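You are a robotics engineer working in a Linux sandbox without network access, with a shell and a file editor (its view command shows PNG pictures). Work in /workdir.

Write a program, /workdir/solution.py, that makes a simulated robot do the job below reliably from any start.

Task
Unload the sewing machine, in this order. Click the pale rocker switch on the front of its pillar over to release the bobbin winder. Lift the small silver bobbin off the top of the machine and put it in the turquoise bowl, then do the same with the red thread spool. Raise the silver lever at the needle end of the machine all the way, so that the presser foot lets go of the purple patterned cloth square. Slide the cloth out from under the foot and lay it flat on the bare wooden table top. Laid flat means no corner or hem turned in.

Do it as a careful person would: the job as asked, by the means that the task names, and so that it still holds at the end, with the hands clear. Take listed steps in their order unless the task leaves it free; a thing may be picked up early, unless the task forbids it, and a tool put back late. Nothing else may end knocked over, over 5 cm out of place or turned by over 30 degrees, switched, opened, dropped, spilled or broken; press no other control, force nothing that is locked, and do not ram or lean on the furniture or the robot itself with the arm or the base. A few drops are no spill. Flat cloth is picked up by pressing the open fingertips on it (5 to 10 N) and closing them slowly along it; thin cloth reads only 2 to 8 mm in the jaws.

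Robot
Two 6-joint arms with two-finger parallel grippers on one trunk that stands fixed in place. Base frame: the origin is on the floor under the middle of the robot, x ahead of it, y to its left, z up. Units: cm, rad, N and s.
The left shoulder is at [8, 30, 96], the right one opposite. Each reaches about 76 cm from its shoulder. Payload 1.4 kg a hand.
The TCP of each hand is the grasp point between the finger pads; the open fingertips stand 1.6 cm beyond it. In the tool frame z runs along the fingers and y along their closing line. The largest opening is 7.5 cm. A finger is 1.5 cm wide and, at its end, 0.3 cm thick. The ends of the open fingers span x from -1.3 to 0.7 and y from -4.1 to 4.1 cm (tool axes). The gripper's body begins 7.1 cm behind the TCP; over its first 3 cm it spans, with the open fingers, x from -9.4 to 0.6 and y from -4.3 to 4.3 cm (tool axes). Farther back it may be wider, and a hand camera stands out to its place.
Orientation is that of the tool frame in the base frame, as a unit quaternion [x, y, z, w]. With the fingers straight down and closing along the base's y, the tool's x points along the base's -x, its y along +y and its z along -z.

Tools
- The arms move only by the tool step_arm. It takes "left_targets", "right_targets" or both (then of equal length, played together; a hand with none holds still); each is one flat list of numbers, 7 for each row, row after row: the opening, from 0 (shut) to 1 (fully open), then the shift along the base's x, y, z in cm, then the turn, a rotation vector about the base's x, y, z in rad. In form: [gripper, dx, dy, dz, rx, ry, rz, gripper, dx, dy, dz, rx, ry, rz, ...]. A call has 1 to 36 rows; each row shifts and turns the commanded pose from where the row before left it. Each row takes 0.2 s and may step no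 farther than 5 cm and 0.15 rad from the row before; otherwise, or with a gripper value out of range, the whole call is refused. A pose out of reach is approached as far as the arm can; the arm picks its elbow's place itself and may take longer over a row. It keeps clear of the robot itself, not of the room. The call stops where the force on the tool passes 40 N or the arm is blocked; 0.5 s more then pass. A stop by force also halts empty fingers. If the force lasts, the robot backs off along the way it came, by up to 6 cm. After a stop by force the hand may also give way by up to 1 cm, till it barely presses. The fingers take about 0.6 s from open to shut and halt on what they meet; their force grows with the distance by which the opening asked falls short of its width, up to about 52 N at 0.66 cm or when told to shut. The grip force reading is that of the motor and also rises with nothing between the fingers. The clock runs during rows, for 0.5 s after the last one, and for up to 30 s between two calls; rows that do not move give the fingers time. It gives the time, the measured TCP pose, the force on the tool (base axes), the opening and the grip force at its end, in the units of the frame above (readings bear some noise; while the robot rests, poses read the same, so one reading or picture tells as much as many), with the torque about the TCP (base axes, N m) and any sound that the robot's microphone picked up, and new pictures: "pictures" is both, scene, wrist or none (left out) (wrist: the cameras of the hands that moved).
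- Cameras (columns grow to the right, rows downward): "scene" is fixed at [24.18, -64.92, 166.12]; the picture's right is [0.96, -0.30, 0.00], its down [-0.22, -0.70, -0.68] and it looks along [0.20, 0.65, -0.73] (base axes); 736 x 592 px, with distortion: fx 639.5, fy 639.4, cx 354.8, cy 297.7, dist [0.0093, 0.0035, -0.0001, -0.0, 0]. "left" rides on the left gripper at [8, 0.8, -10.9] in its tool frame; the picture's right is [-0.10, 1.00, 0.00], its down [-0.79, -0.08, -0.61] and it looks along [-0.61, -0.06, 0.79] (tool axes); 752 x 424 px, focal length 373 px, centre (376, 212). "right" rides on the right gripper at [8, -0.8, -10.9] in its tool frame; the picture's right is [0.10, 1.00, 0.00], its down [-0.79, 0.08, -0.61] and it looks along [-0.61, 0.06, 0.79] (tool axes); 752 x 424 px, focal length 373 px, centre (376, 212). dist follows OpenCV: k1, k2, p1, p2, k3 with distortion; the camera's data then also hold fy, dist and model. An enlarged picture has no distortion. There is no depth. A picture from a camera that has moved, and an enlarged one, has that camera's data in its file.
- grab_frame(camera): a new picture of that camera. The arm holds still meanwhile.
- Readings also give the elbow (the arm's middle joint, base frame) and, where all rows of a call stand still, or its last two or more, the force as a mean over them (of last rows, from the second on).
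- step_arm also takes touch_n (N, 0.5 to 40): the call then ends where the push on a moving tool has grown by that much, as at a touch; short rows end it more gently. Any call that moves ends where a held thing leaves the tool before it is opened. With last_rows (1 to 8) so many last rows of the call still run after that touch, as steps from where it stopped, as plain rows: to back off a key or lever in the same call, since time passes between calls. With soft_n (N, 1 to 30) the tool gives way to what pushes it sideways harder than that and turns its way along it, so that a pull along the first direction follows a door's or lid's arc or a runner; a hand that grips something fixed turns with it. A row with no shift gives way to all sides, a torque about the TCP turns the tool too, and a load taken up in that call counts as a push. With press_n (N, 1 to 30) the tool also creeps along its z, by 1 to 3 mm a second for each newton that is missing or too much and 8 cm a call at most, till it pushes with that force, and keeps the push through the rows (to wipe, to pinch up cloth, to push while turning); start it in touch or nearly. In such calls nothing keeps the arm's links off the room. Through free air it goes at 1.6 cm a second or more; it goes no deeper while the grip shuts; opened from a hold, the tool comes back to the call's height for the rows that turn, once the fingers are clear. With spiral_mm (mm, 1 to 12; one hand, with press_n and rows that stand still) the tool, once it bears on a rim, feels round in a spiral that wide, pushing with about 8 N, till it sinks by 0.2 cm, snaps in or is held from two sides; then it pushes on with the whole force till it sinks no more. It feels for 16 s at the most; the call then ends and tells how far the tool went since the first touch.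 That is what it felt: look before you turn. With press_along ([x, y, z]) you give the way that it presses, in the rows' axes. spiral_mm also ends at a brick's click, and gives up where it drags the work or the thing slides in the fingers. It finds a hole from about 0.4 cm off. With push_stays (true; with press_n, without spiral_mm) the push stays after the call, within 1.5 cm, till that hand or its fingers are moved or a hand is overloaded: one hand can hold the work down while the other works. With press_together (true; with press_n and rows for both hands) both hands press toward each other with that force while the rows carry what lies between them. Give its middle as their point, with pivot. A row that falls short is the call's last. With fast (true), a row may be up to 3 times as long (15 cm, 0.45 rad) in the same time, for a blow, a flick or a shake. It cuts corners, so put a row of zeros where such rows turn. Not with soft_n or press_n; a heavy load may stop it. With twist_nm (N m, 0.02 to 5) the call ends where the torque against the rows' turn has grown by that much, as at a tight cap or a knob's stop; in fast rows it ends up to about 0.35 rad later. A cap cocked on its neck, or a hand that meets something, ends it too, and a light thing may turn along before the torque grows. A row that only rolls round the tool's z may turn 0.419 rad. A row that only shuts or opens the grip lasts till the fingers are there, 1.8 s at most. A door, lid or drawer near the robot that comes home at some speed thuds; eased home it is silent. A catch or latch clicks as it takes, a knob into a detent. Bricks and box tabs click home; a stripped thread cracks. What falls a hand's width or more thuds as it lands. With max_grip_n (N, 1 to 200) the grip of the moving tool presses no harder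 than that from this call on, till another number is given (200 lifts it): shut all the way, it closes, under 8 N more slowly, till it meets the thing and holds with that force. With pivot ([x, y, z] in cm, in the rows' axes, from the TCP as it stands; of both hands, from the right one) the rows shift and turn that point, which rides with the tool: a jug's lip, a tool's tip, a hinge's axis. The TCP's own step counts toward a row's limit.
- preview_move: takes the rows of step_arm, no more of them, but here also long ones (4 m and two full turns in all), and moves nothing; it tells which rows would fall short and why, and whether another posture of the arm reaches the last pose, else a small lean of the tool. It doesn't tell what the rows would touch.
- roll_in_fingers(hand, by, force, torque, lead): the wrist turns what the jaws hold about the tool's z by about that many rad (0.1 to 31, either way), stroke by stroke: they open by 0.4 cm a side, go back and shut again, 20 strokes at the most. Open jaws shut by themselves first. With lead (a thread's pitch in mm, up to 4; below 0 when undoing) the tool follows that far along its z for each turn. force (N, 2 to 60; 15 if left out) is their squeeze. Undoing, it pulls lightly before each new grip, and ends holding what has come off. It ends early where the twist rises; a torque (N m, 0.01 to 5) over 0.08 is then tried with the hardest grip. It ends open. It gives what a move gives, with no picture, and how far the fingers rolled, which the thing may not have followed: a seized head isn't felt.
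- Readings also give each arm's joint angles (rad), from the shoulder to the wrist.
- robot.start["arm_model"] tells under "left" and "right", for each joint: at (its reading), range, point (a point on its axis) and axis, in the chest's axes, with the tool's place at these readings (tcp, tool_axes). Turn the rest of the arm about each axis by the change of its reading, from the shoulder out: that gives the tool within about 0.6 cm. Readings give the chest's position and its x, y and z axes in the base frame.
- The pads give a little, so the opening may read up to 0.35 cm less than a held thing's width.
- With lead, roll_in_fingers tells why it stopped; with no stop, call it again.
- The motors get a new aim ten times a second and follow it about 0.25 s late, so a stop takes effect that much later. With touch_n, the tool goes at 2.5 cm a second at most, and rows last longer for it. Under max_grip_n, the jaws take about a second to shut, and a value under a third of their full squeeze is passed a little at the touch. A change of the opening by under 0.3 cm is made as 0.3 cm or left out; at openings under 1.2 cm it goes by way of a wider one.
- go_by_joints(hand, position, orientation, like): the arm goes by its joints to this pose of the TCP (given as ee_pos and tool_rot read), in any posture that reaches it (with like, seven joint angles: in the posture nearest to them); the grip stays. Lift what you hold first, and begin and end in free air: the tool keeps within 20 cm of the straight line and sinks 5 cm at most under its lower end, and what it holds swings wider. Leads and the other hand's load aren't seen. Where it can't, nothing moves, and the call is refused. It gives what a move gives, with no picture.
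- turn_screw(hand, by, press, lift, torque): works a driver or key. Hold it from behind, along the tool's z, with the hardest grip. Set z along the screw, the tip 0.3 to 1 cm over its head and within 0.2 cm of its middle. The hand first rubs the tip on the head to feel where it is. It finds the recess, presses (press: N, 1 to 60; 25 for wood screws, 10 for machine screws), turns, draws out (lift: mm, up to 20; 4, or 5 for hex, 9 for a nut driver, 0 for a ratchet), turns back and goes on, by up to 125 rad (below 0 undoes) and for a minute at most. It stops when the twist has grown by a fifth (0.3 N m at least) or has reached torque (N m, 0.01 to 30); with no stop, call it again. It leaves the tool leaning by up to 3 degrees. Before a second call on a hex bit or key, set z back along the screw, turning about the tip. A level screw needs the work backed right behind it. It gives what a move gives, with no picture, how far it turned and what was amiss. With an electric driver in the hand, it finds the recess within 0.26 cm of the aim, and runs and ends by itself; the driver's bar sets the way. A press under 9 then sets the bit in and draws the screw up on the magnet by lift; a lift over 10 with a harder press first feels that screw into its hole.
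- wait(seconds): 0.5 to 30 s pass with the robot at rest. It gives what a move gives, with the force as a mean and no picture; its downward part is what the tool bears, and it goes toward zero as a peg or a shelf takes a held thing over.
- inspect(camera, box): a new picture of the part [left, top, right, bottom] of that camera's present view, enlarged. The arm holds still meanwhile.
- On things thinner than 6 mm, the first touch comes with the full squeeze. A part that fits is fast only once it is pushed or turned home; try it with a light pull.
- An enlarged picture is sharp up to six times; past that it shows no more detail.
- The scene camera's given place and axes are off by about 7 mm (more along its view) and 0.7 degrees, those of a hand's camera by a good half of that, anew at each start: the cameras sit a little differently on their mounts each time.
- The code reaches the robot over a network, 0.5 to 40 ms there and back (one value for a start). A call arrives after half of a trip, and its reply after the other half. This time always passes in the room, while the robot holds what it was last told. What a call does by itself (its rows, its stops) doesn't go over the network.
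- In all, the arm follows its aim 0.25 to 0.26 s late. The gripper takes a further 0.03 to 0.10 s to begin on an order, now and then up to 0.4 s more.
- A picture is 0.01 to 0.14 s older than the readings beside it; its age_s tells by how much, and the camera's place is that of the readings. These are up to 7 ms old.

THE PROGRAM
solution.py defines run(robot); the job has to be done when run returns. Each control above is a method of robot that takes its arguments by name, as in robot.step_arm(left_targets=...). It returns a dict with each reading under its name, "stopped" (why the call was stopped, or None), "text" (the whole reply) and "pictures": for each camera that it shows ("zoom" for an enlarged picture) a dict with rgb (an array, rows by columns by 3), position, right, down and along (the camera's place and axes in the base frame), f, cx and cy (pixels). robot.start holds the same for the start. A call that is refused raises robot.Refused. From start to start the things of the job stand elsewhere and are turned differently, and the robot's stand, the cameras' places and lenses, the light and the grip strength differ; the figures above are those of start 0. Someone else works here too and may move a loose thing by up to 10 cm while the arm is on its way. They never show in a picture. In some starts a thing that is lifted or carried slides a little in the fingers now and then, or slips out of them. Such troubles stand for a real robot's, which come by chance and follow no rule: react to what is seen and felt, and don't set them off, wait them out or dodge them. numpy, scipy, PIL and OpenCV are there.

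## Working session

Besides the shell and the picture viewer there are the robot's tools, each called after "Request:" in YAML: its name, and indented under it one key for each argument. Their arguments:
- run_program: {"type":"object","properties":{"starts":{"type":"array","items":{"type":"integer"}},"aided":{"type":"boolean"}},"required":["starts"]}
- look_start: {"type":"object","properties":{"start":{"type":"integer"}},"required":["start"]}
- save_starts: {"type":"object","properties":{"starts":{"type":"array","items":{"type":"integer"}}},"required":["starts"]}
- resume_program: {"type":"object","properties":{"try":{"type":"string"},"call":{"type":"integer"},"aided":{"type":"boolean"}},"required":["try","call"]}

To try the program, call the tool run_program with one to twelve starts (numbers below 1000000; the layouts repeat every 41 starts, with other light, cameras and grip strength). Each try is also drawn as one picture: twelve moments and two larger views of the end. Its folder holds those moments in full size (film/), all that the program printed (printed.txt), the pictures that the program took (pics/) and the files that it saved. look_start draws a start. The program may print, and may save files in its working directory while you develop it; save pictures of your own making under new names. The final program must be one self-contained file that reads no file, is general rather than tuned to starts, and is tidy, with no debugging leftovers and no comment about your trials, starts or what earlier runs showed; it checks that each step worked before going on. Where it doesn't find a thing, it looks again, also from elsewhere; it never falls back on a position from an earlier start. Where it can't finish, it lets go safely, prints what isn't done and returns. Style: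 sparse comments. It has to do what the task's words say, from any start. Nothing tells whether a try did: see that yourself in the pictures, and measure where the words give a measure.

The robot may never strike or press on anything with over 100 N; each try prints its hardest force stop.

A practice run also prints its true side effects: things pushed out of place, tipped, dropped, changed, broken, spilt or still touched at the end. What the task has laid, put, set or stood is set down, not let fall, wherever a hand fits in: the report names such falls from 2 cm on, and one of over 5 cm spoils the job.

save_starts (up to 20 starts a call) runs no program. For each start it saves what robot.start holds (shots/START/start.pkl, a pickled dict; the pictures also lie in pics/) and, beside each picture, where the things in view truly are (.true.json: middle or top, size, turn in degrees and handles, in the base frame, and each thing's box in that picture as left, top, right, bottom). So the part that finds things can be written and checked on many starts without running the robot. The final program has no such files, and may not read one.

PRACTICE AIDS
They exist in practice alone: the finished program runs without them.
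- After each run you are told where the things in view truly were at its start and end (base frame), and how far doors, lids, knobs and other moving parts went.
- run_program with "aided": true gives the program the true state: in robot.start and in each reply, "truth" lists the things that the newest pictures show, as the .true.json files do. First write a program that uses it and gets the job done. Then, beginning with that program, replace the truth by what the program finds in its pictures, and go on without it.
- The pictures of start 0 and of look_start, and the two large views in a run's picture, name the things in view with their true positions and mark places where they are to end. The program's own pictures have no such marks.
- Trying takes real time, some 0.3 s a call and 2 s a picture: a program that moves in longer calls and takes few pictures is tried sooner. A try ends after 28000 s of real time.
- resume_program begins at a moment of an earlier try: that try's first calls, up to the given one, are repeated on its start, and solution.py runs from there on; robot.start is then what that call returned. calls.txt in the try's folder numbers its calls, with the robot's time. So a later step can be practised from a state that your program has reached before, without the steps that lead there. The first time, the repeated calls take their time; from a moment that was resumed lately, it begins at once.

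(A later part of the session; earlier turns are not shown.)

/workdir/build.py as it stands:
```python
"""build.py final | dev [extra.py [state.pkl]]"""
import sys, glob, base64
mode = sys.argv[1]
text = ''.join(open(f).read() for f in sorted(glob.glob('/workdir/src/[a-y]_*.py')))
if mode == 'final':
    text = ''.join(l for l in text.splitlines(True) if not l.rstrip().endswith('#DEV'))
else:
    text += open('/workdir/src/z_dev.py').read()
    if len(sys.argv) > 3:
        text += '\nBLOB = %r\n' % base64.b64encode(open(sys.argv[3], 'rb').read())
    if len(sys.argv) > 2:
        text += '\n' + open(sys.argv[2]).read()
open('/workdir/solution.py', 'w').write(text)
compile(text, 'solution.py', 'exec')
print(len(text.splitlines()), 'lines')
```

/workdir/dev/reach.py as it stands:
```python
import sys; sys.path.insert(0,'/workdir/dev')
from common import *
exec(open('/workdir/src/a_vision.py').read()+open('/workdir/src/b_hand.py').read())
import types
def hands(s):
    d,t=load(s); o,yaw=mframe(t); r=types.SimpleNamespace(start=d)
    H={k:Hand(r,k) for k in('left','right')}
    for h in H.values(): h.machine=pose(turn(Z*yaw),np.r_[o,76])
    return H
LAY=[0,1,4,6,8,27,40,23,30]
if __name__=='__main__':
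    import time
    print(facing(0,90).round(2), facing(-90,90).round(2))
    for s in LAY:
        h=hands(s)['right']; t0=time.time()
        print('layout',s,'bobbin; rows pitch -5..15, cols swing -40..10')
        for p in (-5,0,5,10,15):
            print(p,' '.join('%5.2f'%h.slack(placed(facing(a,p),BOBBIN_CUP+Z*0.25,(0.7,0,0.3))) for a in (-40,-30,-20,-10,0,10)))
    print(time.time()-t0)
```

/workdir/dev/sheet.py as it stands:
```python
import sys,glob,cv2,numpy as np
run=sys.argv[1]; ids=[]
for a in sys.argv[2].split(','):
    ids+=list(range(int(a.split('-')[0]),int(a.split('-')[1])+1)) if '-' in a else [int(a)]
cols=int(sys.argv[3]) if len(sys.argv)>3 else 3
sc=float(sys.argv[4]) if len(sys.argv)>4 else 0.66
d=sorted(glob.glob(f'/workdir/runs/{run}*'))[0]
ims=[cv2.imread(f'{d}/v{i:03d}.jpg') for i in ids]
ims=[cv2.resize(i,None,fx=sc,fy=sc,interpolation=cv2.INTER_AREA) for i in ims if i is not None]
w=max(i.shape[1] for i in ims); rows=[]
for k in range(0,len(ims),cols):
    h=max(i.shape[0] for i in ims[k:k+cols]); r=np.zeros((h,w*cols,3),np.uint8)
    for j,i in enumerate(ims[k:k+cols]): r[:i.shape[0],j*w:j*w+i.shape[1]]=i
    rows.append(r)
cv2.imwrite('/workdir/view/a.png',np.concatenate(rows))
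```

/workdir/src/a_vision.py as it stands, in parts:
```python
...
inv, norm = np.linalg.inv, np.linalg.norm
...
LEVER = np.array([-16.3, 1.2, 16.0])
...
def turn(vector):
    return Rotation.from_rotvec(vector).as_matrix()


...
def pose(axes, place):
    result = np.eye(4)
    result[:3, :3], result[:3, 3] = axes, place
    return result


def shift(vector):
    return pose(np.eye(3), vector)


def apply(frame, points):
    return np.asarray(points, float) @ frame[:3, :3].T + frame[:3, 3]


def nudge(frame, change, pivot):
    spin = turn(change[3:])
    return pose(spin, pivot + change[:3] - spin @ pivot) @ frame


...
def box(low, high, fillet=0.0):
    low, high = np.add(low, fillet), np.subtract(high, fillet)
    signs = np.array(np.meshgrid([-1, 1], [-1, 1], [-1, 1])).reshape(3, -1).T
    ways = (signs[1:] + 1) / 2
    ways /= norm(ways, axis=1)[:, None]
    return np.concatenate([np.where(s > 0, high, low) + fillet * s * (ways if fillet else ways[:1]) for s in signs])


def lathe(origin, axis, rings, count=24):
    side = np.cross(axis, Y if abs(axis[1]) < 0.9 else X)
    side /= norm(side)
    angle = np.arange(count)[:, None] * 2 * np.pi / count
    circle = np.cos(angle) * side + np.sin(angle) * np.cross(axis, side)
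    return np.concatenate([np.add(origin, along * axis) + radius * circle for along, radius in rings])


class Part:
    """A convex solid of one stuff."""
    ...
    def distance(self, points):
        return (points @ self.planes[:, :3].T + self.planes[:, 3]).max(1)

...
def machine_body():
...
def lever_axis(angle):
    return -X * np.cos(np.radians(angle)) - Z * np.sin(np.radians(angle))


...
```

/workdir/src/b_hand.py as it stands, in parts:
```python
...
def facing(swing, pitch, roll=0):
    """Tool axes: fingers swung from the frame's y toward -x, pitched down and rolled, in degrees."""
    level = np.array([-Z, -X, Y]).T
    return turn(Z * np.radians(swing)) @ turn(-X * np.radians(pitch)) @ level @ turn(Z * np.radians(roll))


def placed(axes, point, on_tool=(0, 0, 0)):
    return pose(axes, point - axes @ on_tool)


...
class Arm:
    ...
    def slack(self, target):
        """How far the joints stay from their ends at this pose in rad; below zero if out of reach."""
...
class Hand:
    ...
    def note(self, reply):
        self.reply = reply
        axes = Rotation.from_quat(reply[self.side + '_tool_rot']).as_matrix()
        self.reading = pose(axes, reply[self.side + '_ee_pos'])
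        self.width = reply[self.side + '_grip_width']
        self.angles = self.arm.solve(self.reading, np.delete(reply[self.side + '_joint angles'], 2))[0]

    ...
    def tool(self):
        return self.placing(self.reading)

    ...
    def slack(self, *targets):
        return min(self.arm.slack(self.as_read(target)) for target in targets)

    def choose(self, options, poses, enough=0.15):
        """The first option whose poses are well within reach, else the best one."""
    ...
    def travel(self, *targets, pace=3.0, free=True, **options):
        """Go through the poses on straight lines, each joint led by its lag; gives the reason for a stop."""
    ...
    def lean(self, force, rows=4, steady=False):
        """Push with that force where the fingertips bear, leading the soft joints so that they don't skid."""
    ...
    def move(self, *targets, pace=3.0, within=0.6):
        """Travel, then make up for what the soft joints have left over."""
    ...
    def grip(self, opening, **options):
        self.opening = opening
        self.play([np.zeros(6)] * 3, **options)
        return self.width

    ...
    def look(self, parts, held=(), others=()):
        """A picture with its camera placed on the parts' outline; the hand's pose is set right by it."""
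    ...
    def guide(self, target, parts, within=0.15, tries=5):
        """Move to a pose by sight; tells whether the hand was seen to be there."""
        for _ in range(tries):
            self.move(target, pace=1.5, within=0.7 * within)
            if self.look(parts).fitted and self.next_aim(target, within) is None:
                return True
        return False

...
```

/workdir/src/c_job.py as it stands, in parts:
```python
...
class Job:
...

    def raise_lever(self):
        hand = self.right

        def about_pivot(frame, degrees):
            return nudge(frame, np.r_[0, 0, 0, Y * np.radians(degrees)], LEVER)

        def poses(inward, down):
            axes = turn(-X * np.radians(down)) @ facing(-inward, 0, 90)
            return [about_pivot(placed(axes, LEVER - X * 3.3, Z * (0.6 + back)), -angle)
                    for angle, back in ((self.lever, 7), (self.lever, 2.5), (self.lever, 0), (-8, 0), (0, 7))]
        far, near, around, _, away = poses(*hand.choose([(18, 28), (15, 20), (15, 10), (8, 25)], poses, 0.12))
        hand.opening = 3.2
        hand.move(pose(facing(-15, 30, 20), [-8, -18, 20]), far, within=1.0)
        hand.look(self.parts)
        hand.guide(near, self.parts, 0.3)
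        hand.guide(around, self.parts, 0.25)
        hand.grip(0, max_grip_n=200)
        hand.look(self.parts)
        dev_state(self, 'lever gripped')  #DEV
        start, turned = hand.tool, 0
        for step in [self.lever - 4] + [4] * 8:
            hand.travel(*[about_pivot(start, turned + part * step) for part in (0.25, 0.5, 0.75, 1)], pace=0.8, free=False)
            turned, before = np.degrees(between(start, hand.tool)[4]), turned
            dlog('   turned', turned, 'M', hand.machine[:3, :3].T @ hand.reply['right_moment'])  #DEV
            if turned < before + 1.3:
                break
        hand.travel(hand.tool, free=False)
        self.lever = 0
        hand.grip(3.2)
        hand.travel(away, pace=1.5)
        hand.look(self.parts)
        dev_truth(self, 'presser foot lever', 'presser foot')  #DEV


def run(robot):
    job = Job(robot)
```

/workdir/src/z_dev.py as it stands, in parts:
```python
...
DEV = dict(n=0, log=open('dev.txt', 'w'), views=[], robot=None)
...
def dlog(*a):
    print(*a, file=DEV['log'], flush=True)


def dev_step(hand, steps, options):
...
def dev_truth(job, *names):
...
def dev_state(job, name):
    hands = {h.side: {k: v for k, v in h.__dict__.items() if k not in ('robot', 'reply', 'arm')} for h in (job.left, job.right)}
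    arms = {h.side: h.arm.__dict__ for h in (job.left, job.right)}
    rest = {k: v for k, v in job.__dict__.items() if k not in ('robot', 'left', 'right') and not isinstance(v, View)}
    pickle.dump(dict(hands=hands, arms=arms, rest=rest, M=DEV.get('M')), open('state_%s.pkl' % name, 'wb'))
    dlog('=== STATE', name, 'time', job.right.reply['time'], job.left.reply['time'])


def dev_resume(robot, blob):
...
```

View /workdir/view/a.png

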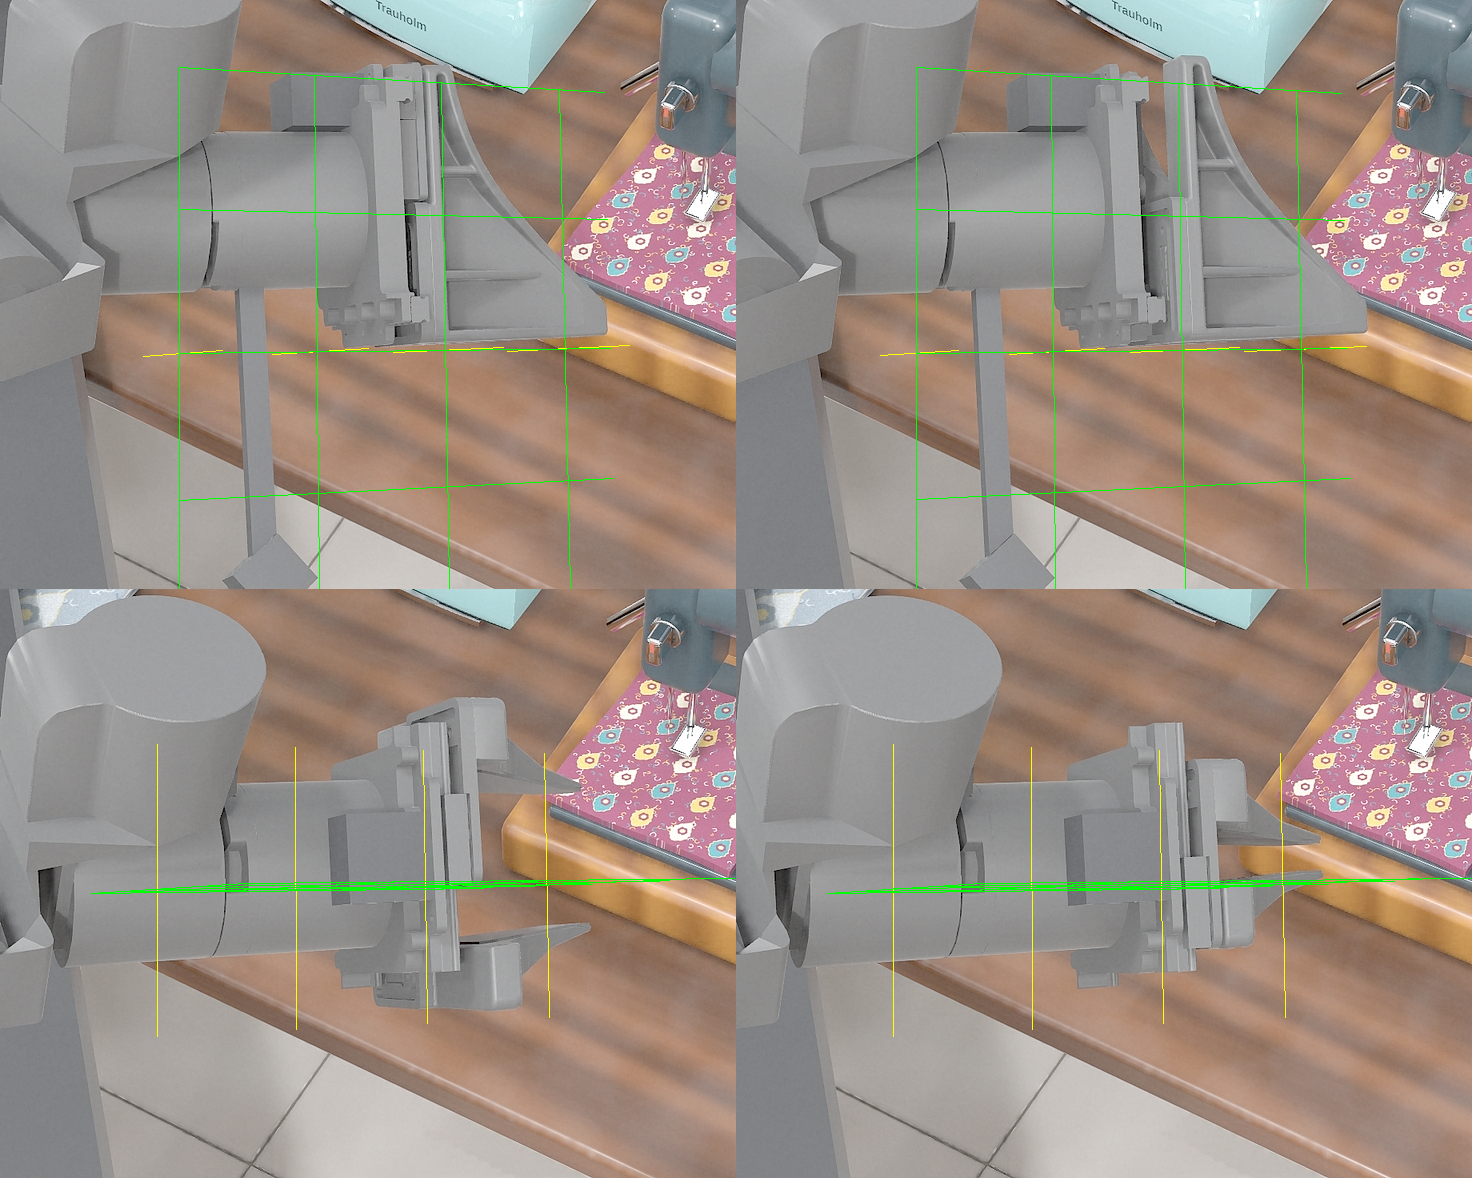

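```bash
cd /workdir; cat > dev/clear.py <<'E'
import sys; sys.path.insert(0,'/workdir/dev')
from reach import *
import functools
def surf(points, step=0.45):
    h=ConvexHull(points); out=[]
    for a,b,c in np.asarray(points,float)[h.simplices]:
        n=int(max(norm(b-a),norm(c-a),norm(c-b))/step)+1
        i,j=np.nonzero(np.add.outer(np.arange(n+1),np.arange(n+1))<=n)
        out.append(a+np.outer(i/n,b-a)+np.outer(j/n,c-a))
    p=np.concatenate(out); return p[np.unique((p/step).round(),axis=0,return_index=True)[1]]
@functools.lru_cache(None)
def envelope(w):
    f=np.array([(0.7,0,1.6),(0.7,0.3,1.6),(-0.3,0,1.6),(-0.3,0.3,1.6),(0.8,0,-7.1),(0.8,2.35,-7.1),(0.8,2.35,-5.2),(-9.1,0,-5.0),(-9.1,2.35,-5.0),(-9.1,0,-7.1),(-9.1,2.35,-7.1)])+Y*w/2
    return dict(finger=np.r_[surf(f),surf(f*[1,-1,1])], body=surf(box([-9.4,-4.3,-10],[0.6,4.3,-7.1])), wrist=surf(lathe([-4.4,0,0],Z,[(-21,3.0),(-10,3.0)],12),0.8),
        camera=np.r_[surf(box([-1.3,-1.3,-2.6],[1.3,1.3,0])@turn(-Y*0.656).T+[8,0,-10.9]),surf(box([-1,-1,-13],[8,1,-12]))])
B=machine_body()
WORLD=dict(table=Part('',box([-108,-24.1,-20],[36,26,0])),base=B[0],bed=B[1],pil=B[2],pil2=B[3],arm=B[4],arm2=B[5],head=B[6],knob=B[10],stitch=B[11],foot=B[13],wheel=B[9],
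  iron=Part('',box([-58,8,0],[-30,20,15])))
CLOTH=dict(cloth=Part('',box([-19.1,-8.3,5.5],[-5.5,4.7,6.2])))
def clearance(p,w,world,skip=()):
    best=(99,'')
    for k,pts in envelope(w).items():
        q=apply(p,pts)
        for n,s in world.items():
            if (k,n) in skip: continue
            best=min(best,(round(float(s.distance(q).min()),2),k+'-'+n))
    return best
E
cat > dev/t8.py <<'E'
from clear import *
def lever_pose(angle,al,be,roll,back=0,radius=3.3):
    axes=turn(-X*np.radians(be))@facing(-al,0,roll)
    return nudge(placed(axes,LEVER-X*radius,(0,0,0.7+back)),np.r_[0,0,0,-Y*np.radians(angle)],LEVER)
HS=[hands(l) for l in LAY]
W={**WORLD,**CLOTH}
for roll in (90,-90):
  for al in (-20,0,15,25,35,45,60):
    for be in (0,15,30,45,60):
        P=[(lever_pose(a,al,be,roll,b),w) for a,b,w in((50,5,3),(50,0,3),(25,0,1),(0,0,2.2),(0,5,2.2))]
        c=min(clearance(p,w,W) for p,w in P)
        if c[0]<0.4: continue
        print(roll,al,be,c,'R',*['%5.2f'%H['right'].slack(*[p for p,_ in P]) for H in HS],'L',*['%5.2f'%H['left'].slack(*[p for p,_ in P]) for H in HS],flush=True)
E
cd dev; time python3 t8.py
```

```text
90 35 30 (0.97, 'finger-head') R -0.11 -0.06 -0.40  0.10 -0.14 -0.36  0.12 -0.45 -1.08 L -0.55 -0.05 -0.87 -0.82 -1.24 -0.31 -0.23  0.02  0.18
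90 35 45 (0.89, 'finger-head') R  0.24  0.26  0.02  0.21  0.15  0.08  0.26 -0.50 -0.88 L -0.28  0.13 -0.57 -0.49 -0.91 -0.06  0.01  0.27  0.21
90 35 60 (0.64, 'finger-head') R  0.11  0.20 -0.01 -0.17 -0.07  0.18 -0.14 -0.49 -0.42 L -0.03  0.25 -0.32 -0.15 -0.53  0.10  0.16  0.15 -0.10
90 45 60 (0.48, 'camera-table') R -0.34  0.01 -0.67 -0.24 -0.47 -0.46 -0.15 -0.57 -1.24 L -0.75 -0.13 -1.20 -0.94 -1.28 -0.48 -0.30  0.18  0.08
-90 -20 30 (0.81, 'finger-head') R -0.24 -0.37 -0.17 -0.19 -0.11 -0.31 -0.30  0.24  0.03 L -1.61 -1.62 -1.83 -1.40 -1.60 -1.79 -1.44 -0.58 -0.89
-90 -20 45 (0.56, 'camera-arm') R -0.06 -0.22  0.04  0.01  0.10 -0.14 -0.14 -0.15  0.29 L -1.30 -1.33 -1.45 -1.12 -1.25 -1.45 -1.19 -0.44 -0.76
-90 0 15 (1.03, 'finger-head') R -0.37 -0.41 -0.35 -0.35 -0.33 -0.39 -0.39 -0.19 -0.28 L -1.26 -1.24 -1.82 -0.93 -1.32 -1.62 -0.96 -0.47 -0.59
-90 0 30 (1.09, 'finger-head') R -0.28 -0.36 -0.22 -0.24 -0.18 -0.32 -0.32 -1.93 -0.05 L -1.09 -1.09 -1.34 -0.93 -1.09 -1.29 -0.96 -0.48 -0.64
-90 0 45 (1.13, 'finger-head') R -0.11 -0.25 -0.01 -0.05  0.06 -0.18 -0.19 -0.24  0.31 L -1.00 -1.02 -1.13 -0.87 -0.96 -1.13 -0.92 -0.43 -0.64
-90 0 60 (1.24, 'finger-head') R  0.14 -0.06  0.30 -0.13  0.07  0.04 -0.14 -0.58  0.41 L -0.91 -0.95 -0.99 -0.78 -0.84 -1.03 -0.86 -0.32 -0.59
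-90 15 15 (0.94, 'finger-head') R -0.44 -0.43 -0.45 -0.45 -0.45 -0.46 -0.44 -0.51 -0.42 L -0.61 -0.35 -0.91 -0.96 -1.58 -0.65 -0.36 -0.42 -0.40
-90 15 30 (0.95, 'finger-head') R -0.40 -0.44 -0.37 -0.38 -0.35 -0.42 -0.42 -0.11 -0.27 L -0.66 -0.66 -0.85 -0.78 -1.46 -0.81 -0.62 -0.48 -0.53
-90 15 45 (1.02, 'finger-head') R -0.26 -0.37 -0.16 -0.21 -0.10 -0.32 -0.33 -0.32  0.23 L -0.78 -0.79 -0.84 -0.71 -1.08 -0.85 -0.74 -0.49 -0.60
-90 15 60 (1.14, 'finger-head') R  0.03 -0.20  0.25 -0.19 -0.06 -0.08 -1.86 -0.71  0.15 L -0.82 -0.85 -0.87 -0.74 -0.76 -0.89 -0.79 -0.43 -0.63
-90 25 15 (0.87, 'finger-head') R -0.53 -0.49 -0.55 -0.57 -0.60 -0.60 -0.51 -0.83 -0.59 L -1.26 -0.37 -2.23 -2.16 -2.73 -0.75 -0.67 -0.43 -0.34
-90 25 30 (0.9, 'finger-head') R -0.54 -0.53 -0.56 -0.55 -0.56 -0.54 -0.53 -0.56 -0.58 L -1.14 -0.47 -1.98 -1.85 -2.09 -0.68 -0.62 -0.51 -0.50
-90 25 45 (0.98, 'finger-head') R -0.46 -0.51 -0.40 -0.43 -0.36 -0.49 -0.49 -0.42 -0.04 L -0.96 -0.68 -1.82 -1.19 -2.16 -0.71 -0.66 -0.56 -0.61
-90 25 60 (1.13, 'finger-head') R -1.65 -0.40  0.10 -0.24 -0.12 -0.29 -1.83 -0.86 -0.49 L -0.82 -0.80 -1.36 -0.79 -1.23 -0.82 -0.77 -0.57 -0.69
-90 35 30 (0.68, 'body-table') R -0.77 -0.68 -0.78 -0.81 -0.92 -0.67 -0.71 -0.89 -0.85 L -2.34 -0.69 -2.68 -2.85 -1.61 -1.36 -1.05 -0.58 -0.49
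-90 35 45 (0.97, 'finger-head') R -0.80 -0.74 -0.89 -0.80 -1.30 -0.77 -0.76 -0.55 -0.97 L -1.96 -0.71 -2.11 -1.94 -2.25 -1.27 -0.89 -0.68 -0.64
-90 35 60 (1.21, 'finger-head') R -0.99 -1.73 -0.51 -0.60 -0.25 -0.70 -0.82 -1.07 -0.52 L -1.25 -0.79 -2.21 -1.17 -1.88 -1.09 -0.82 -0.75 -0.76
-90 45 60 (0.56, 'finger-base') R -1.18 -1.78 -0.65 -1.05 -0.86 -1.50 -1.13 -1.33 -0.70 L -1.97 -0.95 -2.25 -1.80 -2.05 -1.73 -1.03 -1.01 -0.87
real	0m12.558s
user	0m15.685s
sys	0m0.184s
```

```bash
cd /workdir/dev; cat > t8.py <<'E'
from clear import *
def lever_pose(angle,al,be,roll,back=0,radius=3.4):
    axes=turn(-X*np.radians(be))@facing(-al,0,roll)
    return nudge(placed(axes,LEVER-X*radius,(0,0,0.7+back)),np.r_[0,0,0,-Y*np.radians(angle)],LEVER)
HS=[hands(l) for l in LAY]
W={**WORLD,**CLOTH}
for angle,w in ((50,3),(25,1),(0,2.2)):
  print('angle',angle,'cells: clearance / slack min(-45 layouts) / 23 / 30')
  for al in (0,10,20,30,40,50):
    row=[]
    for be in (-30,-15,0,15,30,45):
        p=lever_pose(angle,al,be,90); c=clearance(p,w,W)
        s=[H['right'].slack(p) for H in HS] if c[0]>-0.3 else [0]*9
        row.append('%4.1f%-2s%5.2f%5.2f%5.2f'%(c[0],c[1].split('-')[1][:2],min(s[:7]),s[7],s[8]))
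    print('%2d'%al,' | '.join(row),flush=True)
E
python3 t8.py
```

```text
angle 50 cells: clearance / slack min(-45 layouts) / 23 / 30
 0 -2.1ba 0.00 0.00 0.00 | -2.0he 0.00 0.00 0.00 | -1.6he 0.00 0.00 0.00 | -1.2he 0.00 0.00 0.00 | -1.1kn 0.00 0.00 0.00 | -0.3kn 0.34-0.11 0.64
10 -2.0ba 0.00 0.00 0.00 | -1.6he 0.00 0.00 0.00 | -1.2he 0.00 0.00 0.00 | -0.6he 0.00 0.00 0.00 | -0.2kn 0.50 0.34 0.60 |  0.7kn 0.37-0.14 0.43
20 -1.7ba 0.00 0.00 0.00 | -1.1he 0.00 0.00 0.00 | -0.8he 0.00 0.00 0.00 | -0.1he 0.01 0.37-0.30 |  0.6he 0.34 0.20 0.29 |  1.1he 0.39-0.14 0.24
30 -1.6ba 0.00 0.00 0.00 | -0.6he 0.00 0.00 0.00 | -0.3he 0.00 0.00 0.00 |  0.4he-0.38 0.04-0.85 |  0.9he 0.05-0.00-0.29 |  1.2he 0.28-0.12 0.08
40 -3.0ta 0.00 0.00 0.00 | -0.5ba 0.00 0.00 0.00 | -0.1cl-1.45-0.04-2.27 |  0.5ta-0.83-0.09-1.52 |  1.1ta-0.42-0.26-1.11 |  1.3he-0.16-0.24-1.21
50 -4.5ta 0.00 0.00 0.00 | -2.2ta 0.00 0.00 0.00 | -0.2ta-2.17-0.32-2.42 | -0.2ta-1.38-0.54-2.30 | -0.1ta-0.98-0.57-1.92 |  0.1ta-0.82-0.74-1.84
angle 25 cells: clearance / slack min(-45 layouts) / 23 / 30
 0 -1.8he 0.00 0.00 0.00 | -1.7he 0.00 0.00 0.00 | -1.1he 0.00 0.00 0.00 | -1.0kn 0.00 0.00 0.00 | -1.0he 0.00 0.00 0.00 | -1.4he 0.00 0.00 0.00
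10 -1.3he 0.00 0.00 0.00 | -0.9he 0.00 0.00 0.00 | -0.7kn 0.00 0.00 0.00 | -0.9kn 0.00 0.00 0.00 | -0.7kn 0.00 0.00 0.00 | -0.3kn 0.32-0.08 0.50
20 -0.6he 0.00 0.00 0.00 | -0.2he-0.83-0.15-1.74 |  0.1kn-0.14 0.25-0.54 |  0.2kn 0.35 0.42 0.25 |  0.4kn 0.48 0.26 0.59 |  0.8kn 0.33-0.16 0.42
30 -0.3cl 0.00 0.00 0.00 |  0.6he-1.09-0.26-2.08 |  1.1kn-0.34 0.08-0.82 |  1.2kn 0.20 0.23 0.08 |  1.6kn 0.47-0.00 0.37 |  2.1kn 0.31-0.22 0.28
40 -1.1ta 0.00 0.00 0.00 |  0.5cl-1.36-0.26-2.39 |  1.7he-0.56-0.02-1.22 |  2.0kn 0.04 0.02-0.30 |  2.5he 0.37-0.07 0.16 |  2.7he 0.29-0.39-0.02
50 -1.5ta 0.00 0.00 0.00 |  0.5cl-1.66-0.34-2.41 |  2.3he-0.85-0.34-1.85 |  2.6he-0.28-0.23-1.14 |  2.6he 0.20-0.20-0.26 |  2.6he 0.10-0.32-0.72
angle 0 cells: clearance / slack min(-45 layouts) / 23 / 30
 0 -1.0he 0.00 0.00 0.00 | -1.1he 0.00 0.00 0.00 | -0.9he 0.00 0.00 0.00 | -1.2he 0.00 0.00 0.00 | -2.0he 0.00 0.00 0.00 | -2.1he 0.00 0.00 0.00
10 -0.3he 0.00 0.00 0.00 | -0.3he 0.00 0.00 0.00 | -1.2kn 0.00 0.00 0.00 | -1.1kn 0.00 0.00 0.00 | -1.1he 0.00 0.00 0.00 | -2.0he 0.00 0.00 0.00
20 -0.3cl 0.00 0.00 0.00 |  0.2kn-0.45 0.06-1.06 | -0.2kn 0.16 0.48-0.01 | -0.3kn 0.44 0.19 0.36 | -0.2kn 0.39 0.00 0.26 | -1.0he 0.00 0.00 0.00
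30 -0.3cl 0.00 0.00 0.00 |  1.0kn-0.40 0.04-0.97 |  0.9kn 0.18 0.30 0.05 |  0.7kn 0.40 0.03 0.29 |  0.7kn 0.33-0.19 0.15 |  0.3he 0.24-0.29 0.09
40 -0.3cl 0.00 0.00 0.00 |  2.1kn-0.34-0.05-0.97 |  2.1kn 0.21 0.10 0.12 |  1.9kn 0.35-0.35 0.15 |  2.0kn 0.25-0.35-0.03 |  1.6he 0.16-0.51-0.09
50  0.7cl-0.99-0.63-2.45 |  2.2cl-0.30-0.20-1.29 |  3.0he 0.26-0.19 0.10 |  3.0he 0.26-0.60-0.21 |  2.9he 0.10-0.67-0.37 |  2.8he-0.03-0.54-0.37
```

```bash
cd /workdir; python3 - <<'E'
s=open('src/c_job.py').read()
a=s.index("    def raise_lever"); b=s.index("def run(robot)")
s=s[:a]+'''    def raise_lever(self):
        """Grip the rod from the front left, clear of the tension knob, and roll it up to its stop."""
        hand = self.right

        def holding(ahead, angle, back=0.0):
            across = np.cross(ahead, lever_axis(angle))
            across /= norm(across)
            return placed(np.c_[np.cross(across, ahead), across, ahead], LEVER + 3.4 * lever_axis(angle), Z * (0.6 + back))

        def poses(swing, pitch):
            ahead = facing(swing, pitch)[:, 2]
            return [holding(ahead, *place) for place in ((self.lever, 6), (self.lever, 2.5), (self.lever, 0), (-4, 0), (0, 5))]
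        far, near, around, _, away = poses(*hand.choose([(-38, 3), (-38, 0), (-35, 5), (-35, 0)], poses, 0.12))
        hand.opening = 3.0
        hand.move(pose(facing(-25, 25, 20), [-12, -18, 19]), shift([0, -4, 2]) @ far, far, within=1.0)
        hand.look(self.parts)
        hand.guide(near, self.parts, 0.3)
        hand.guide(around, self.parts, 0.25)
        hand.grip(0, max_grip_n=40)
        dev_state(self, 'lever gripped')  #DEV
        angle = self.lever
        for step in [self.lever - 4] + [4] * 8:
            hand.travel(*[holding(around[:3, 2], angle - part * step) for part in (0.25, 0.5, 0.75, 1)], pace=0.8, free=False)
            angle, before = np.degrees(np.arctan(-hand.tool[0, 1] / hand.tool[2, 1])), angle
            dlog('   angle', angle, 'M', hand.machine[:3, :3].T @ hand.reply['right_moment'])  #DEV
            dev_truth(self, 'presser foot lever')  #DEV
            if angle > before - 1.3:
                break
        self.lever = 0
        hand.grip(3.0)
        hand.travel(away, pace=1.5)
        hand.look(self.parts)
        dev_truth(self, 'presser foot lever', 'presser foot')  #DEV


'''+s[b:]
open('src/c_job.py','w').write(s)
E
cat > dev/x2.py <<'E'
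def run(robot):
    job = dev_resume(robot, BLOB)
    job.raise_lever()
    hand = job.right
    axes = facing(-15, 27)
    TOE = np.array([0.66, 0, 1.4])
    spot = np.array([-13, -6.2, 6.2])
    hand.opening = 4.5
    hand.move(placed(axes, spot + [-7, -6, 7], TOE), placed(axes, spot + [-1, -3, 3], TOE))
    hand.look(job.parts)
    hand.guide(placed(axes, spot + Z * 1.2, TOE), job.parts, 0.3)
    dev_truth(job, 'unsewn pot holder')
    dev_state(job, 'cloth')
    hand.travel(placed(axes, spot, TOE), free=False)
    hand.lean(-Z * 3)
    hand.lean(-Z * 6, steady=True)
    hand.look(job.parts)
    rows = [v for w in np.linspace(4.5, 0, 14) for v in (float(w) / 7.5, 0, 0, 0, 0, 0, 0)] + [0] * 21
    hand.opening = 0
    hand.note(robot.step_arm(right_targets=rows, press_n=6, press_along=[0, 0, -1]))
    dev_step(hand, [np.zeros(6)], {})
    hand.look(job.parts)
    dev_truth(job, 'unsewn pot holder')
    hand.lean(Z * 0)
    hand.look(job.parts)
    for k in range(3):
        if hand.travel(shift([0, -3.5, 0.3]) @ hand.tool):
            return
        hand.look(job.parts)
        dev_truth(job, 'unsewn pot holder')
    hand.travel(shift([-8, 0, 8]) @ hand.tool)
    hand.look(job.parts)
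    dev_truth(job, 'unsewn pot holder')
E
python3 build.py dev dev/x2.py runs/019_start0/state_spool.pkl
```

```text
991 lines
```

Request:
resume_program:
  try: "019_start0"
  call: 75
  aided: true

```text
start 0: the program ran to its end; ended at 141 s after 57 calls; force stops 0; side effects: quilt is still touched; picture: runs/023_start0/film.png
truly, at the start (base frame, cm): bobbin winder clutch middle [69.9, -15.0, 95.0], turned to 16.0 degrees (shut 0.0, open 16.0); bobbin middle [73.9, -13.1, 101.2], turned -135.0 degrees; turquoise bowl middle [60.3, -26.8, 78.5], turned -53.0 degrees; red thread spool middle [68.6, -7.8, 102.4], turned -135.0 degrees; presser foot lever middle [53.4, 9.1, 90.3], turned to 50.0 degrees (shut 0.0, open 50.0); unsewn pot holder middle [55.2, 3.2, 81.8], its own corners [[45.9, 3.6, 81.9], [54.7, -5.6, 81.8], [64.3, 2.8, 81.8], [55.5, 12.0, 81.8]], 100% lying open; mending table top [40.3, 21.9, 76.0], turned -45.0 degrees; iron heat dial middle [44.9, 35.7, 83.9], turned to 0.0 degrees (shut 0.0, open 270.0); iron middle [43.8, 36.8, 83.6], turned -45.0 degrees; presser foot middle [56.3, 5.4, 83.7], slid to 1.2 (shut 0.0, open 1.2); thread tension knob middle [52.8, 2.6, 94.5], turned to 0.0 degrees (shut 0.0, open 240.0); iron cord middle [32.4, 59.9, 80.9]; blue thread spool middle [70.7, -35.4, 78.2], turned -135.0 degrees; stitch length knob middle [69.4, -15.4, 89.0], turned to 0.0 degrees (shut 0.0, open 180.0); sewing machine middle [65.1, -4.2, 88.7], turned -45.0 degrees; iron plug middle [34.5, 67.0, 99.0], turned -45.0 degrees
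truly, at the end (base frame, cm): bobbin winder clutch middle [69.9, -15.0, 95.1], turned to 0.0 degrees (shut 0.0, open 16.0); bobbin middle [58.7, -26.5, 77.0], turned -157.0 degrees; turquoise bowl middle [60.3, -26.8, 78.5], turned -53.0 degrees; red thread spool middle [61.0, -26.4, 78.5], turned -53.0 degrees; presser foot lever middle [52.8, 9.7, 92.0], turned to 0.0 degrees (shut 0.0, open 50.0); unsewn pot holder middle [41.0, 0.6, 88.2], its own corners [[35.0, -3.2, 89.2], [39.2, -4.7, 87.7], [45.3, 2.8, 83.0], [40.8, 4.8, 83.3]], 34% lying open; mending table top [40.3, 21.9, 76.0], turned -45.0 degrees; thread tension knob middle [52.8, 2.6, 94.5], turned to 0.0 degrees (shut 0.0, open 240.0); presser foot middle [56.3, 5.4, 84.9], slid to 0.0 (shut 0.0, open 1.2); iron heat dial middle [44.9, 35.7, 83.9], turned to 0.0 degrees (shut 0.0, open 270.0); sewing machine middle [65.1, -4.2, 88.7], turned -45.0 degrees; iron middle [43.8, 36.8, 83.6], turned -45.0 degrees; stitch length knob middle [69.4, -15.4, 89.0], turned to 0.0 degrees (shut 0.0, open 180.0); iron cord middle [32.4, 59.9, 80.9]; creased tea towel middle [1.6, 47.9, 77.5], its own corners [[-20.4, 51.4, 77.5], [3.3, 27.7, 77.5], [21.7, 43.7, 77.5], [-2.0, 67.4, 77.5]], 100% lying open; table ironing board middle [1.4, 48.1, 76.7], turned -45.0 degrees
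truly, parts that move: bobbin winder clutch turns from 0 (shut) to 16 (open) degrees: 16 at the start, 0 to 16 on the way, 0 at the end; presser foot lever turns from 0 (shut) to 50 (open) degrees: 50 at the start, -0 to 50 on the way, 0 at the end; iron heat dial turns from 0 (shut) to 270 (open) degrees: 0 at the start, 0 to 0 on the way, 0 at the end; presser foot slides from 0 (shut) to 12 (open) mm: 12 at the start, 0 to 12 on the way, 0 at the end; thread tension knob turns from 0 (shut) to 240 (open) degrees: 0 at the start, 0 to 0 on the way, 0 at the end; stitch length knob turns from 0 (shut) to 180 (open) degrees: 0 at the start, 0 to 0 on the way, 0 at the end; sewing machine flywheel turns from 0 (shut) to 360 (open) degrees: 0 at the start, 0 to 0 on the way, -0 at the end; sewing machine crank turns from 0 (shut) to 360 (open) degrees: 0 at the start, 0 to 0 on the way, 0 at the end
```

```bash
cd /workdir; grep -av "  err " runs/023_start0/dev.txt | cut -c1-190
```

```text
t86.4 r 19 d [-10.55  35.85   1.41] 63  -> [-22.72  -4.25  13.74] pitch 3 w 2.96 g 0.0 F [ 0.75 -3.67  1.6 ] 
  look v1 q 0.64 moved [-0.57  0.35 -0.1 ] drift [-0.32  0.86  0.88] skew [-1.15 -1.3  -0.63] at [-23.29  -3.9   13.64]
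t88.0 r 5 d [ 3.91 -0.24 -0.26] 2  -> [-20.35  -1.14  13.41] pitch 3 w 2.96 g 0.2 F [ 0.12 -4.45  1.2 ] 
  look v2 q 0.60 moved [-0.07 -0.02  0.03] drift [-0.39  0.83  0.91] skew [-1.08 -1.32 -0.61] at [-20.42  -1.16  13.44]
t89.4 r 4 d [ 2.54  0.21 -0.22] 0  -> [-18.87   0.74  13.19] pitch 3 w 2.96 g 0.1 F [-0.31 -4.46  1.8 ] 
t90.5 r 3 d [-0.32  0.14  0.63] 1  -> [-19.03   0.69  13.34] pitch 3 w 2.96 g 0.1 F [-0.07 -0.07  0.4 ] 
t91.6 r 3 d [ 0.48 -0.06  0.8 ] 1  -> [-18.76   0.84  13.64] pitch 3 w 2.96 g 0.0 F [-0.68 -2.98  0.  ] 
t92.7 r 3 d [-0.73 -0.05 -1.14] 2  -> [-19.     0.66  13.25] pitch 3 w 2.96 g 0.0 F [ 0.55  1.28 -0.1 ] 
t93.8 r 3 d [0.73 0.03 1.23] 2  -> [-18.7    0.84  13.59] pitch 3 w 2.96 g 0.0 F [-0.33 -2.34  0.8 ] 
t95.0 r 3 d [-0.65 -0.04 -1.03] 2  -> [-18.95   0.79  13.42] pitch 3 w 2.96 g 0.1 F [ 0.19  2.05 -0.4 ] 
  look v3 q 0.65 moved [ 0.06 -0.09 -0.22] drift [-0.33  0.74  0.69] skew [-0.77 -1.13 -0.91] at [-18.89   0.7   13.2 ]
t96.8 r 3 d [0. 0. 0.] 0 {'max_grip_n': 40} -> [-19.14   0.78  13.27] pitch 3 w 0.98 g 32.1 F [ 1.71 -1.68  0.3 ] 
=== STATE lever gripped time 96.8 0
t100.4 r 13 d [-0.57  0.51  1.66] 50  -> [-19.97   0.87  15.58] pitch 4 w 0.98 g 32.5 F [-0.3   1.84  3.7 ] 
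   angle 4.127908523576607 M [-0.25 -0.02 -0.09]
  TRUTH presser foot lever [-18.53   1.13  15.8 ] {'now': 5.2} 
t102.2 r 6 d [-0.02  0.13  0.36] 5  -> [-20.     0.89  15.83] pitch 4 w 0.98 g 32.5 F [-0.03  2.55  1.8 ] 
   angle 0.11015076901286243 M [-0.29 -0.12  0.  ]
  TRUTH presser foot lever [-18.53   1.13  15.9 ] {'now': 1.3} 
t104.0 r 6 d [0.09 0.1  0.47] 5  -> [-20.03   0.87  15.9 ] pitch 4 w 0.98 g 32.8 F [-0.42 -0.43  2.7 ] 
   angle -2.154479681381533 M [-0.23 -0.52  0.12]
  TRUTH presser foot lever [-18.53   1.13  16.  ] {'now': -0.0} 
t105.8 r 6 d [0.05 0.05 0.27] 3  -> [-20.     0.88  15.92] pitch 4 w 1.02 g 34.8 F [-0.55 -1.56  2.3 ] 
   angle -3.6989505811591226 M [-0.24 -0.63  0.15]
  TRUTH presser foot lever [-18.53   1.13  16.  ] {'now': -0.0} 
t107.6 r 6 d [0.04 0.03 0.18] 2  -> [-20.11   0.9   15.96] pitch 4 w 1.06 g 35.7 F [ 0.59 -2.68  2.5 ] 
   angle -5.008566944175486 M [-0.18 -0.65  0.2 ]
  TRUTH presser foot lever [-18.53   1.13  16.  ] {'now': -0.0} 
t109.4 r 6 d [0.03 0.02 0.15] 2  -> [-20.08   0.91  15.98] pitch 4 w 1.09 g 37.2 F [ 0.18 -3.25  2.1 ] 
   angle -6.126307048348017 M [-0.13 -0.76  0.16]
  TRUTH presser foot lever [-18.53   1.13  16.  ] {'now': -0.0} 
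t110.8 r 3 d [0. 0. 0.] 0  -> [-19.94   0.87  16.23] pitch 4 w 2.98 g 0.0 F [-0.41 -1.42  1.9 ] 
t112.5 r 6 d [-5.3  -0.48  0.91] 15  -> [-22.99  -3.14  16.03] pitch 4 w 2.98 g 0.0 F [-0.53  3.46 -3.1 ] 
  look v10 q 0.85 moved [ 0.17  0.23 -0.01] drift [-0.16  0.98  0.68] skew [-2.19 -0.89 -0.68] at [-22.82  -2.91  16.02]
  TRUTH presser foot lever [-18.53   1.13  16.  ] {'now': 0.0} 
  TRUTH presser foot [-13.01   0.57   8.9 ] {'now': 0.0} 
t117.6 r 22 d [  1.48 -11.06  -6.05] 95  -> [-14.28 -10.1   10.89] pitch 27 w 4.48 g 0.1 F [-0.03 -3.89  2.6 ] 
  look v12 q 0.62 moved [ 0.04 -0.1   0.28] drift [-0.12  0.88  0.96] skew [-0.27 -1.93 -1.69] at [-14.25 -10.2   11.17]
t119.2 r 5 d [ 2.69  1.36 -3.02] 3  -> [-13.38  -6.9    8.43] pitch 27 w 4.48 g 0.0 F [-1.59 -3.62  1.  ] 
  look v13 q 0.60 moved [ 0.06  0.15 -0.13] drift [-0.06  1.03  0.83] skew [-0.02 -1.98 -1.82] at [-13.32  -6.75   8.3 ]
t120.5 r 3 d [-0.31 -0.38  1.23] 1  -> [-13.1   -7.22   8.44] pitch 27 w 4.48 g 0.0 F [-0.07  6.51 -4.5 ] 
t121.6 r 3 d [0.12 0.55 0.08] 1  -> [-13.41  -7.13   8.54] pitch 27 w 4.48 g 0.2 F [ 0.82  2.7  -2.6 ] 
  look v14 q 0.62 moved [ 0.07  0.03 -0.07] drift [0.01 1.05 0.77] skew [ 0.11 -1.96 -1.9 ] at [-13.34  -7.1    8.48]
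  TRUTH unsewn pot holder [-12.23  -1.77   5.8 ] {'lies_open': 1.0, 'top_z': 82.2} [[-19.1, -8.1, 5.9], [-6.3, -8.3, 5.8], [-5.5, 4.4, 5.8], [-18.2, 4.7, 5.8]]
=== STATE cloth time 121.6 0
t122.9 r 3 d [-0.47 -0.37 -2.63] 2  -> [-13.27  -7.18   7.33] pitch 27 w 4.48 g 0.1 F [-0.28 -0.14  2.3 ] 
t124.6 r 6 d [-1.48 -0.99 -2.62] 5  -> [-13.32  -7.23   6.95] pitch 27 w 4.48 g 0.0 F [-0.35 -0.36  4.4 ] 
t126.3 r 6 d [-1.63 -1.09 -2.43] 5 {'press_n': 6.0, 'press_along': [0.0, 0.0, -1.0]} -> [-13.24  -7.08   6.75] pitch 27 w 4.48 g 0.0 F [-1.52 -3.83  9.1 ] 
  look v16 q 0.62 moved [ 0.07 -0.06  0.29] drift [0.07 0.99 1.06] skew [ 0.03 -1.97 -2.07] at [-13.18  -7.15   7.04]
t132.1 r 1 d [0. 0. 0.] 0  -> [-13.02  -6.63   6.98] pitch 25 w 0.45 g 42.8 F [-0.6  -3.61  9.2 ] 
  look v17 q 0.58 moved [0.1  0.01 0.02] drift [0.17 1.   1.08] skew [ 0.07 -2.11 -2.1 ] at [-12.92  -6.62   7.  ]
  TRUTH unsewn pot holder [-12.09  -1.48   5.9 ] {'lies_open': 0.88, 'top_z': 83.2} [[-16.9, -8.6, 6.0], [-8.6, -7.6, 5.9], [-5.6, 4.5, 5.8], [-18.2, 3.7, 5.8]]
t134.0 r 6 d [3.06 2.05 5.15] 11  -> [-12.87  -6.43   7.31] pitch 24 w 0.45 g 42.9 F [0.13 0.71 1.8 ] 
  look v19 q 0.63 moved [-0.06  0.01 -0.16] drift [0.12 1.01 0.93] skew [ 0.07 -2.04 -2.01] at [-12.93  -6.42   7.16]
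t135.5 r 4 d [-1.98 -2.47  2.11] 2  -> [-12.91 -10.39   7.34] pitch 26 w 0.45 g 42.7 F [-0.09  1.77 -0.7 ] 
  look v20 q 0.55 moved [-0.1  -0.01  0.02] drift [0.02 0.99 0.95] skew [-0.04 -1.95 -2.01] at [-13.   -10.4    7.36]
  TRUTH unsewn pot holder [-12.73  -5.37   5.9 ] {'lies_open': 0.9, 'top_z': 83.5} [[-16.4, -12.7, 4.5], [-8.3, -11.0, 5.5], [-7.1, 1.6, 5.8], [-19.6, -0.9, 5.8]]
t137.0 r 4 d [-2.41 -2.69  0.56] 0  -> [-12.86 -14.23   7.72] pitch 27 w 0.45 g 42.3 F [-0.47  4.24 -1.5 ] 
  look v22 q 0.54 moved [-0.02  0.08  0.08] drift [0.   1.08 1.03] skew [ 0.05 -2.23 -2.03] at [-12.88 -14.14   7.8 ]
  TRUTH unsewn pot holder [-12.66  -9.26   5.8 ] {'lies_open': 0.87, 'top_z': 83.8} [[-16.0, -16.8, 4.5], [-8.8, -14.9, 4.2], [-6.9, -2.5, 5.8], [-19.3, -4.9, 5.8]]
t138.5 r 4 d [-2.42 -2.63  0.65] 0  -> [-12.63 -17.66   8.48] pitch 26 w 0.45 g 42.5 F [-0.18  3.53 -1.1 ] 
  look v24 q 0.59 moved [-0.08 -0.07 -0.21] drift [-0.08  1.01  0.82] skew [-0.01 -2.04 -1.91] at [-12.72 -17.72   8.27]
  TRUTH unsewn pot holder [-12.3  -13.01   5.6 ] {'lies_open': 0.68, 'top_z': 84.6} [[-14.9, -20.7, 4.8], [-9.5, -18.4, 3.7], [-7.0, -6.3, 5.8], [-18.6, -10.1, 5.1]]
t140.5 r 6 d [-5.24  5.99  8.89] 1  -> [-20.38 -17.52  16.96] pitch 25 w 0.45 g 42.5 F [ 1.49 -0.05 -3.1 ] 
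  look v26 q 0.60 moved [-0.09  0.09 -0.14] drift [-0.16  1.1   0.68] skew [ 0.19 -2.23 -1.54] at [-20.47 -17.43  16.82]
  TRUTH unsewn pot holder [-20.44 -13.65  12.2 ] {'lies_open': 0.34, 'top_z': 93.1} [[-22.0, -20.6, 13.2], [-18.0, -18.7, 11.7], [-19.0, -9.1, 7.0], [-23.5, -10.8, 7.3]]
```

```bash
cd /workdir; python3 dev/sheet.py 023_start0 16,17,20,24,26,27 2 0.85
```

```text
(no output)
```

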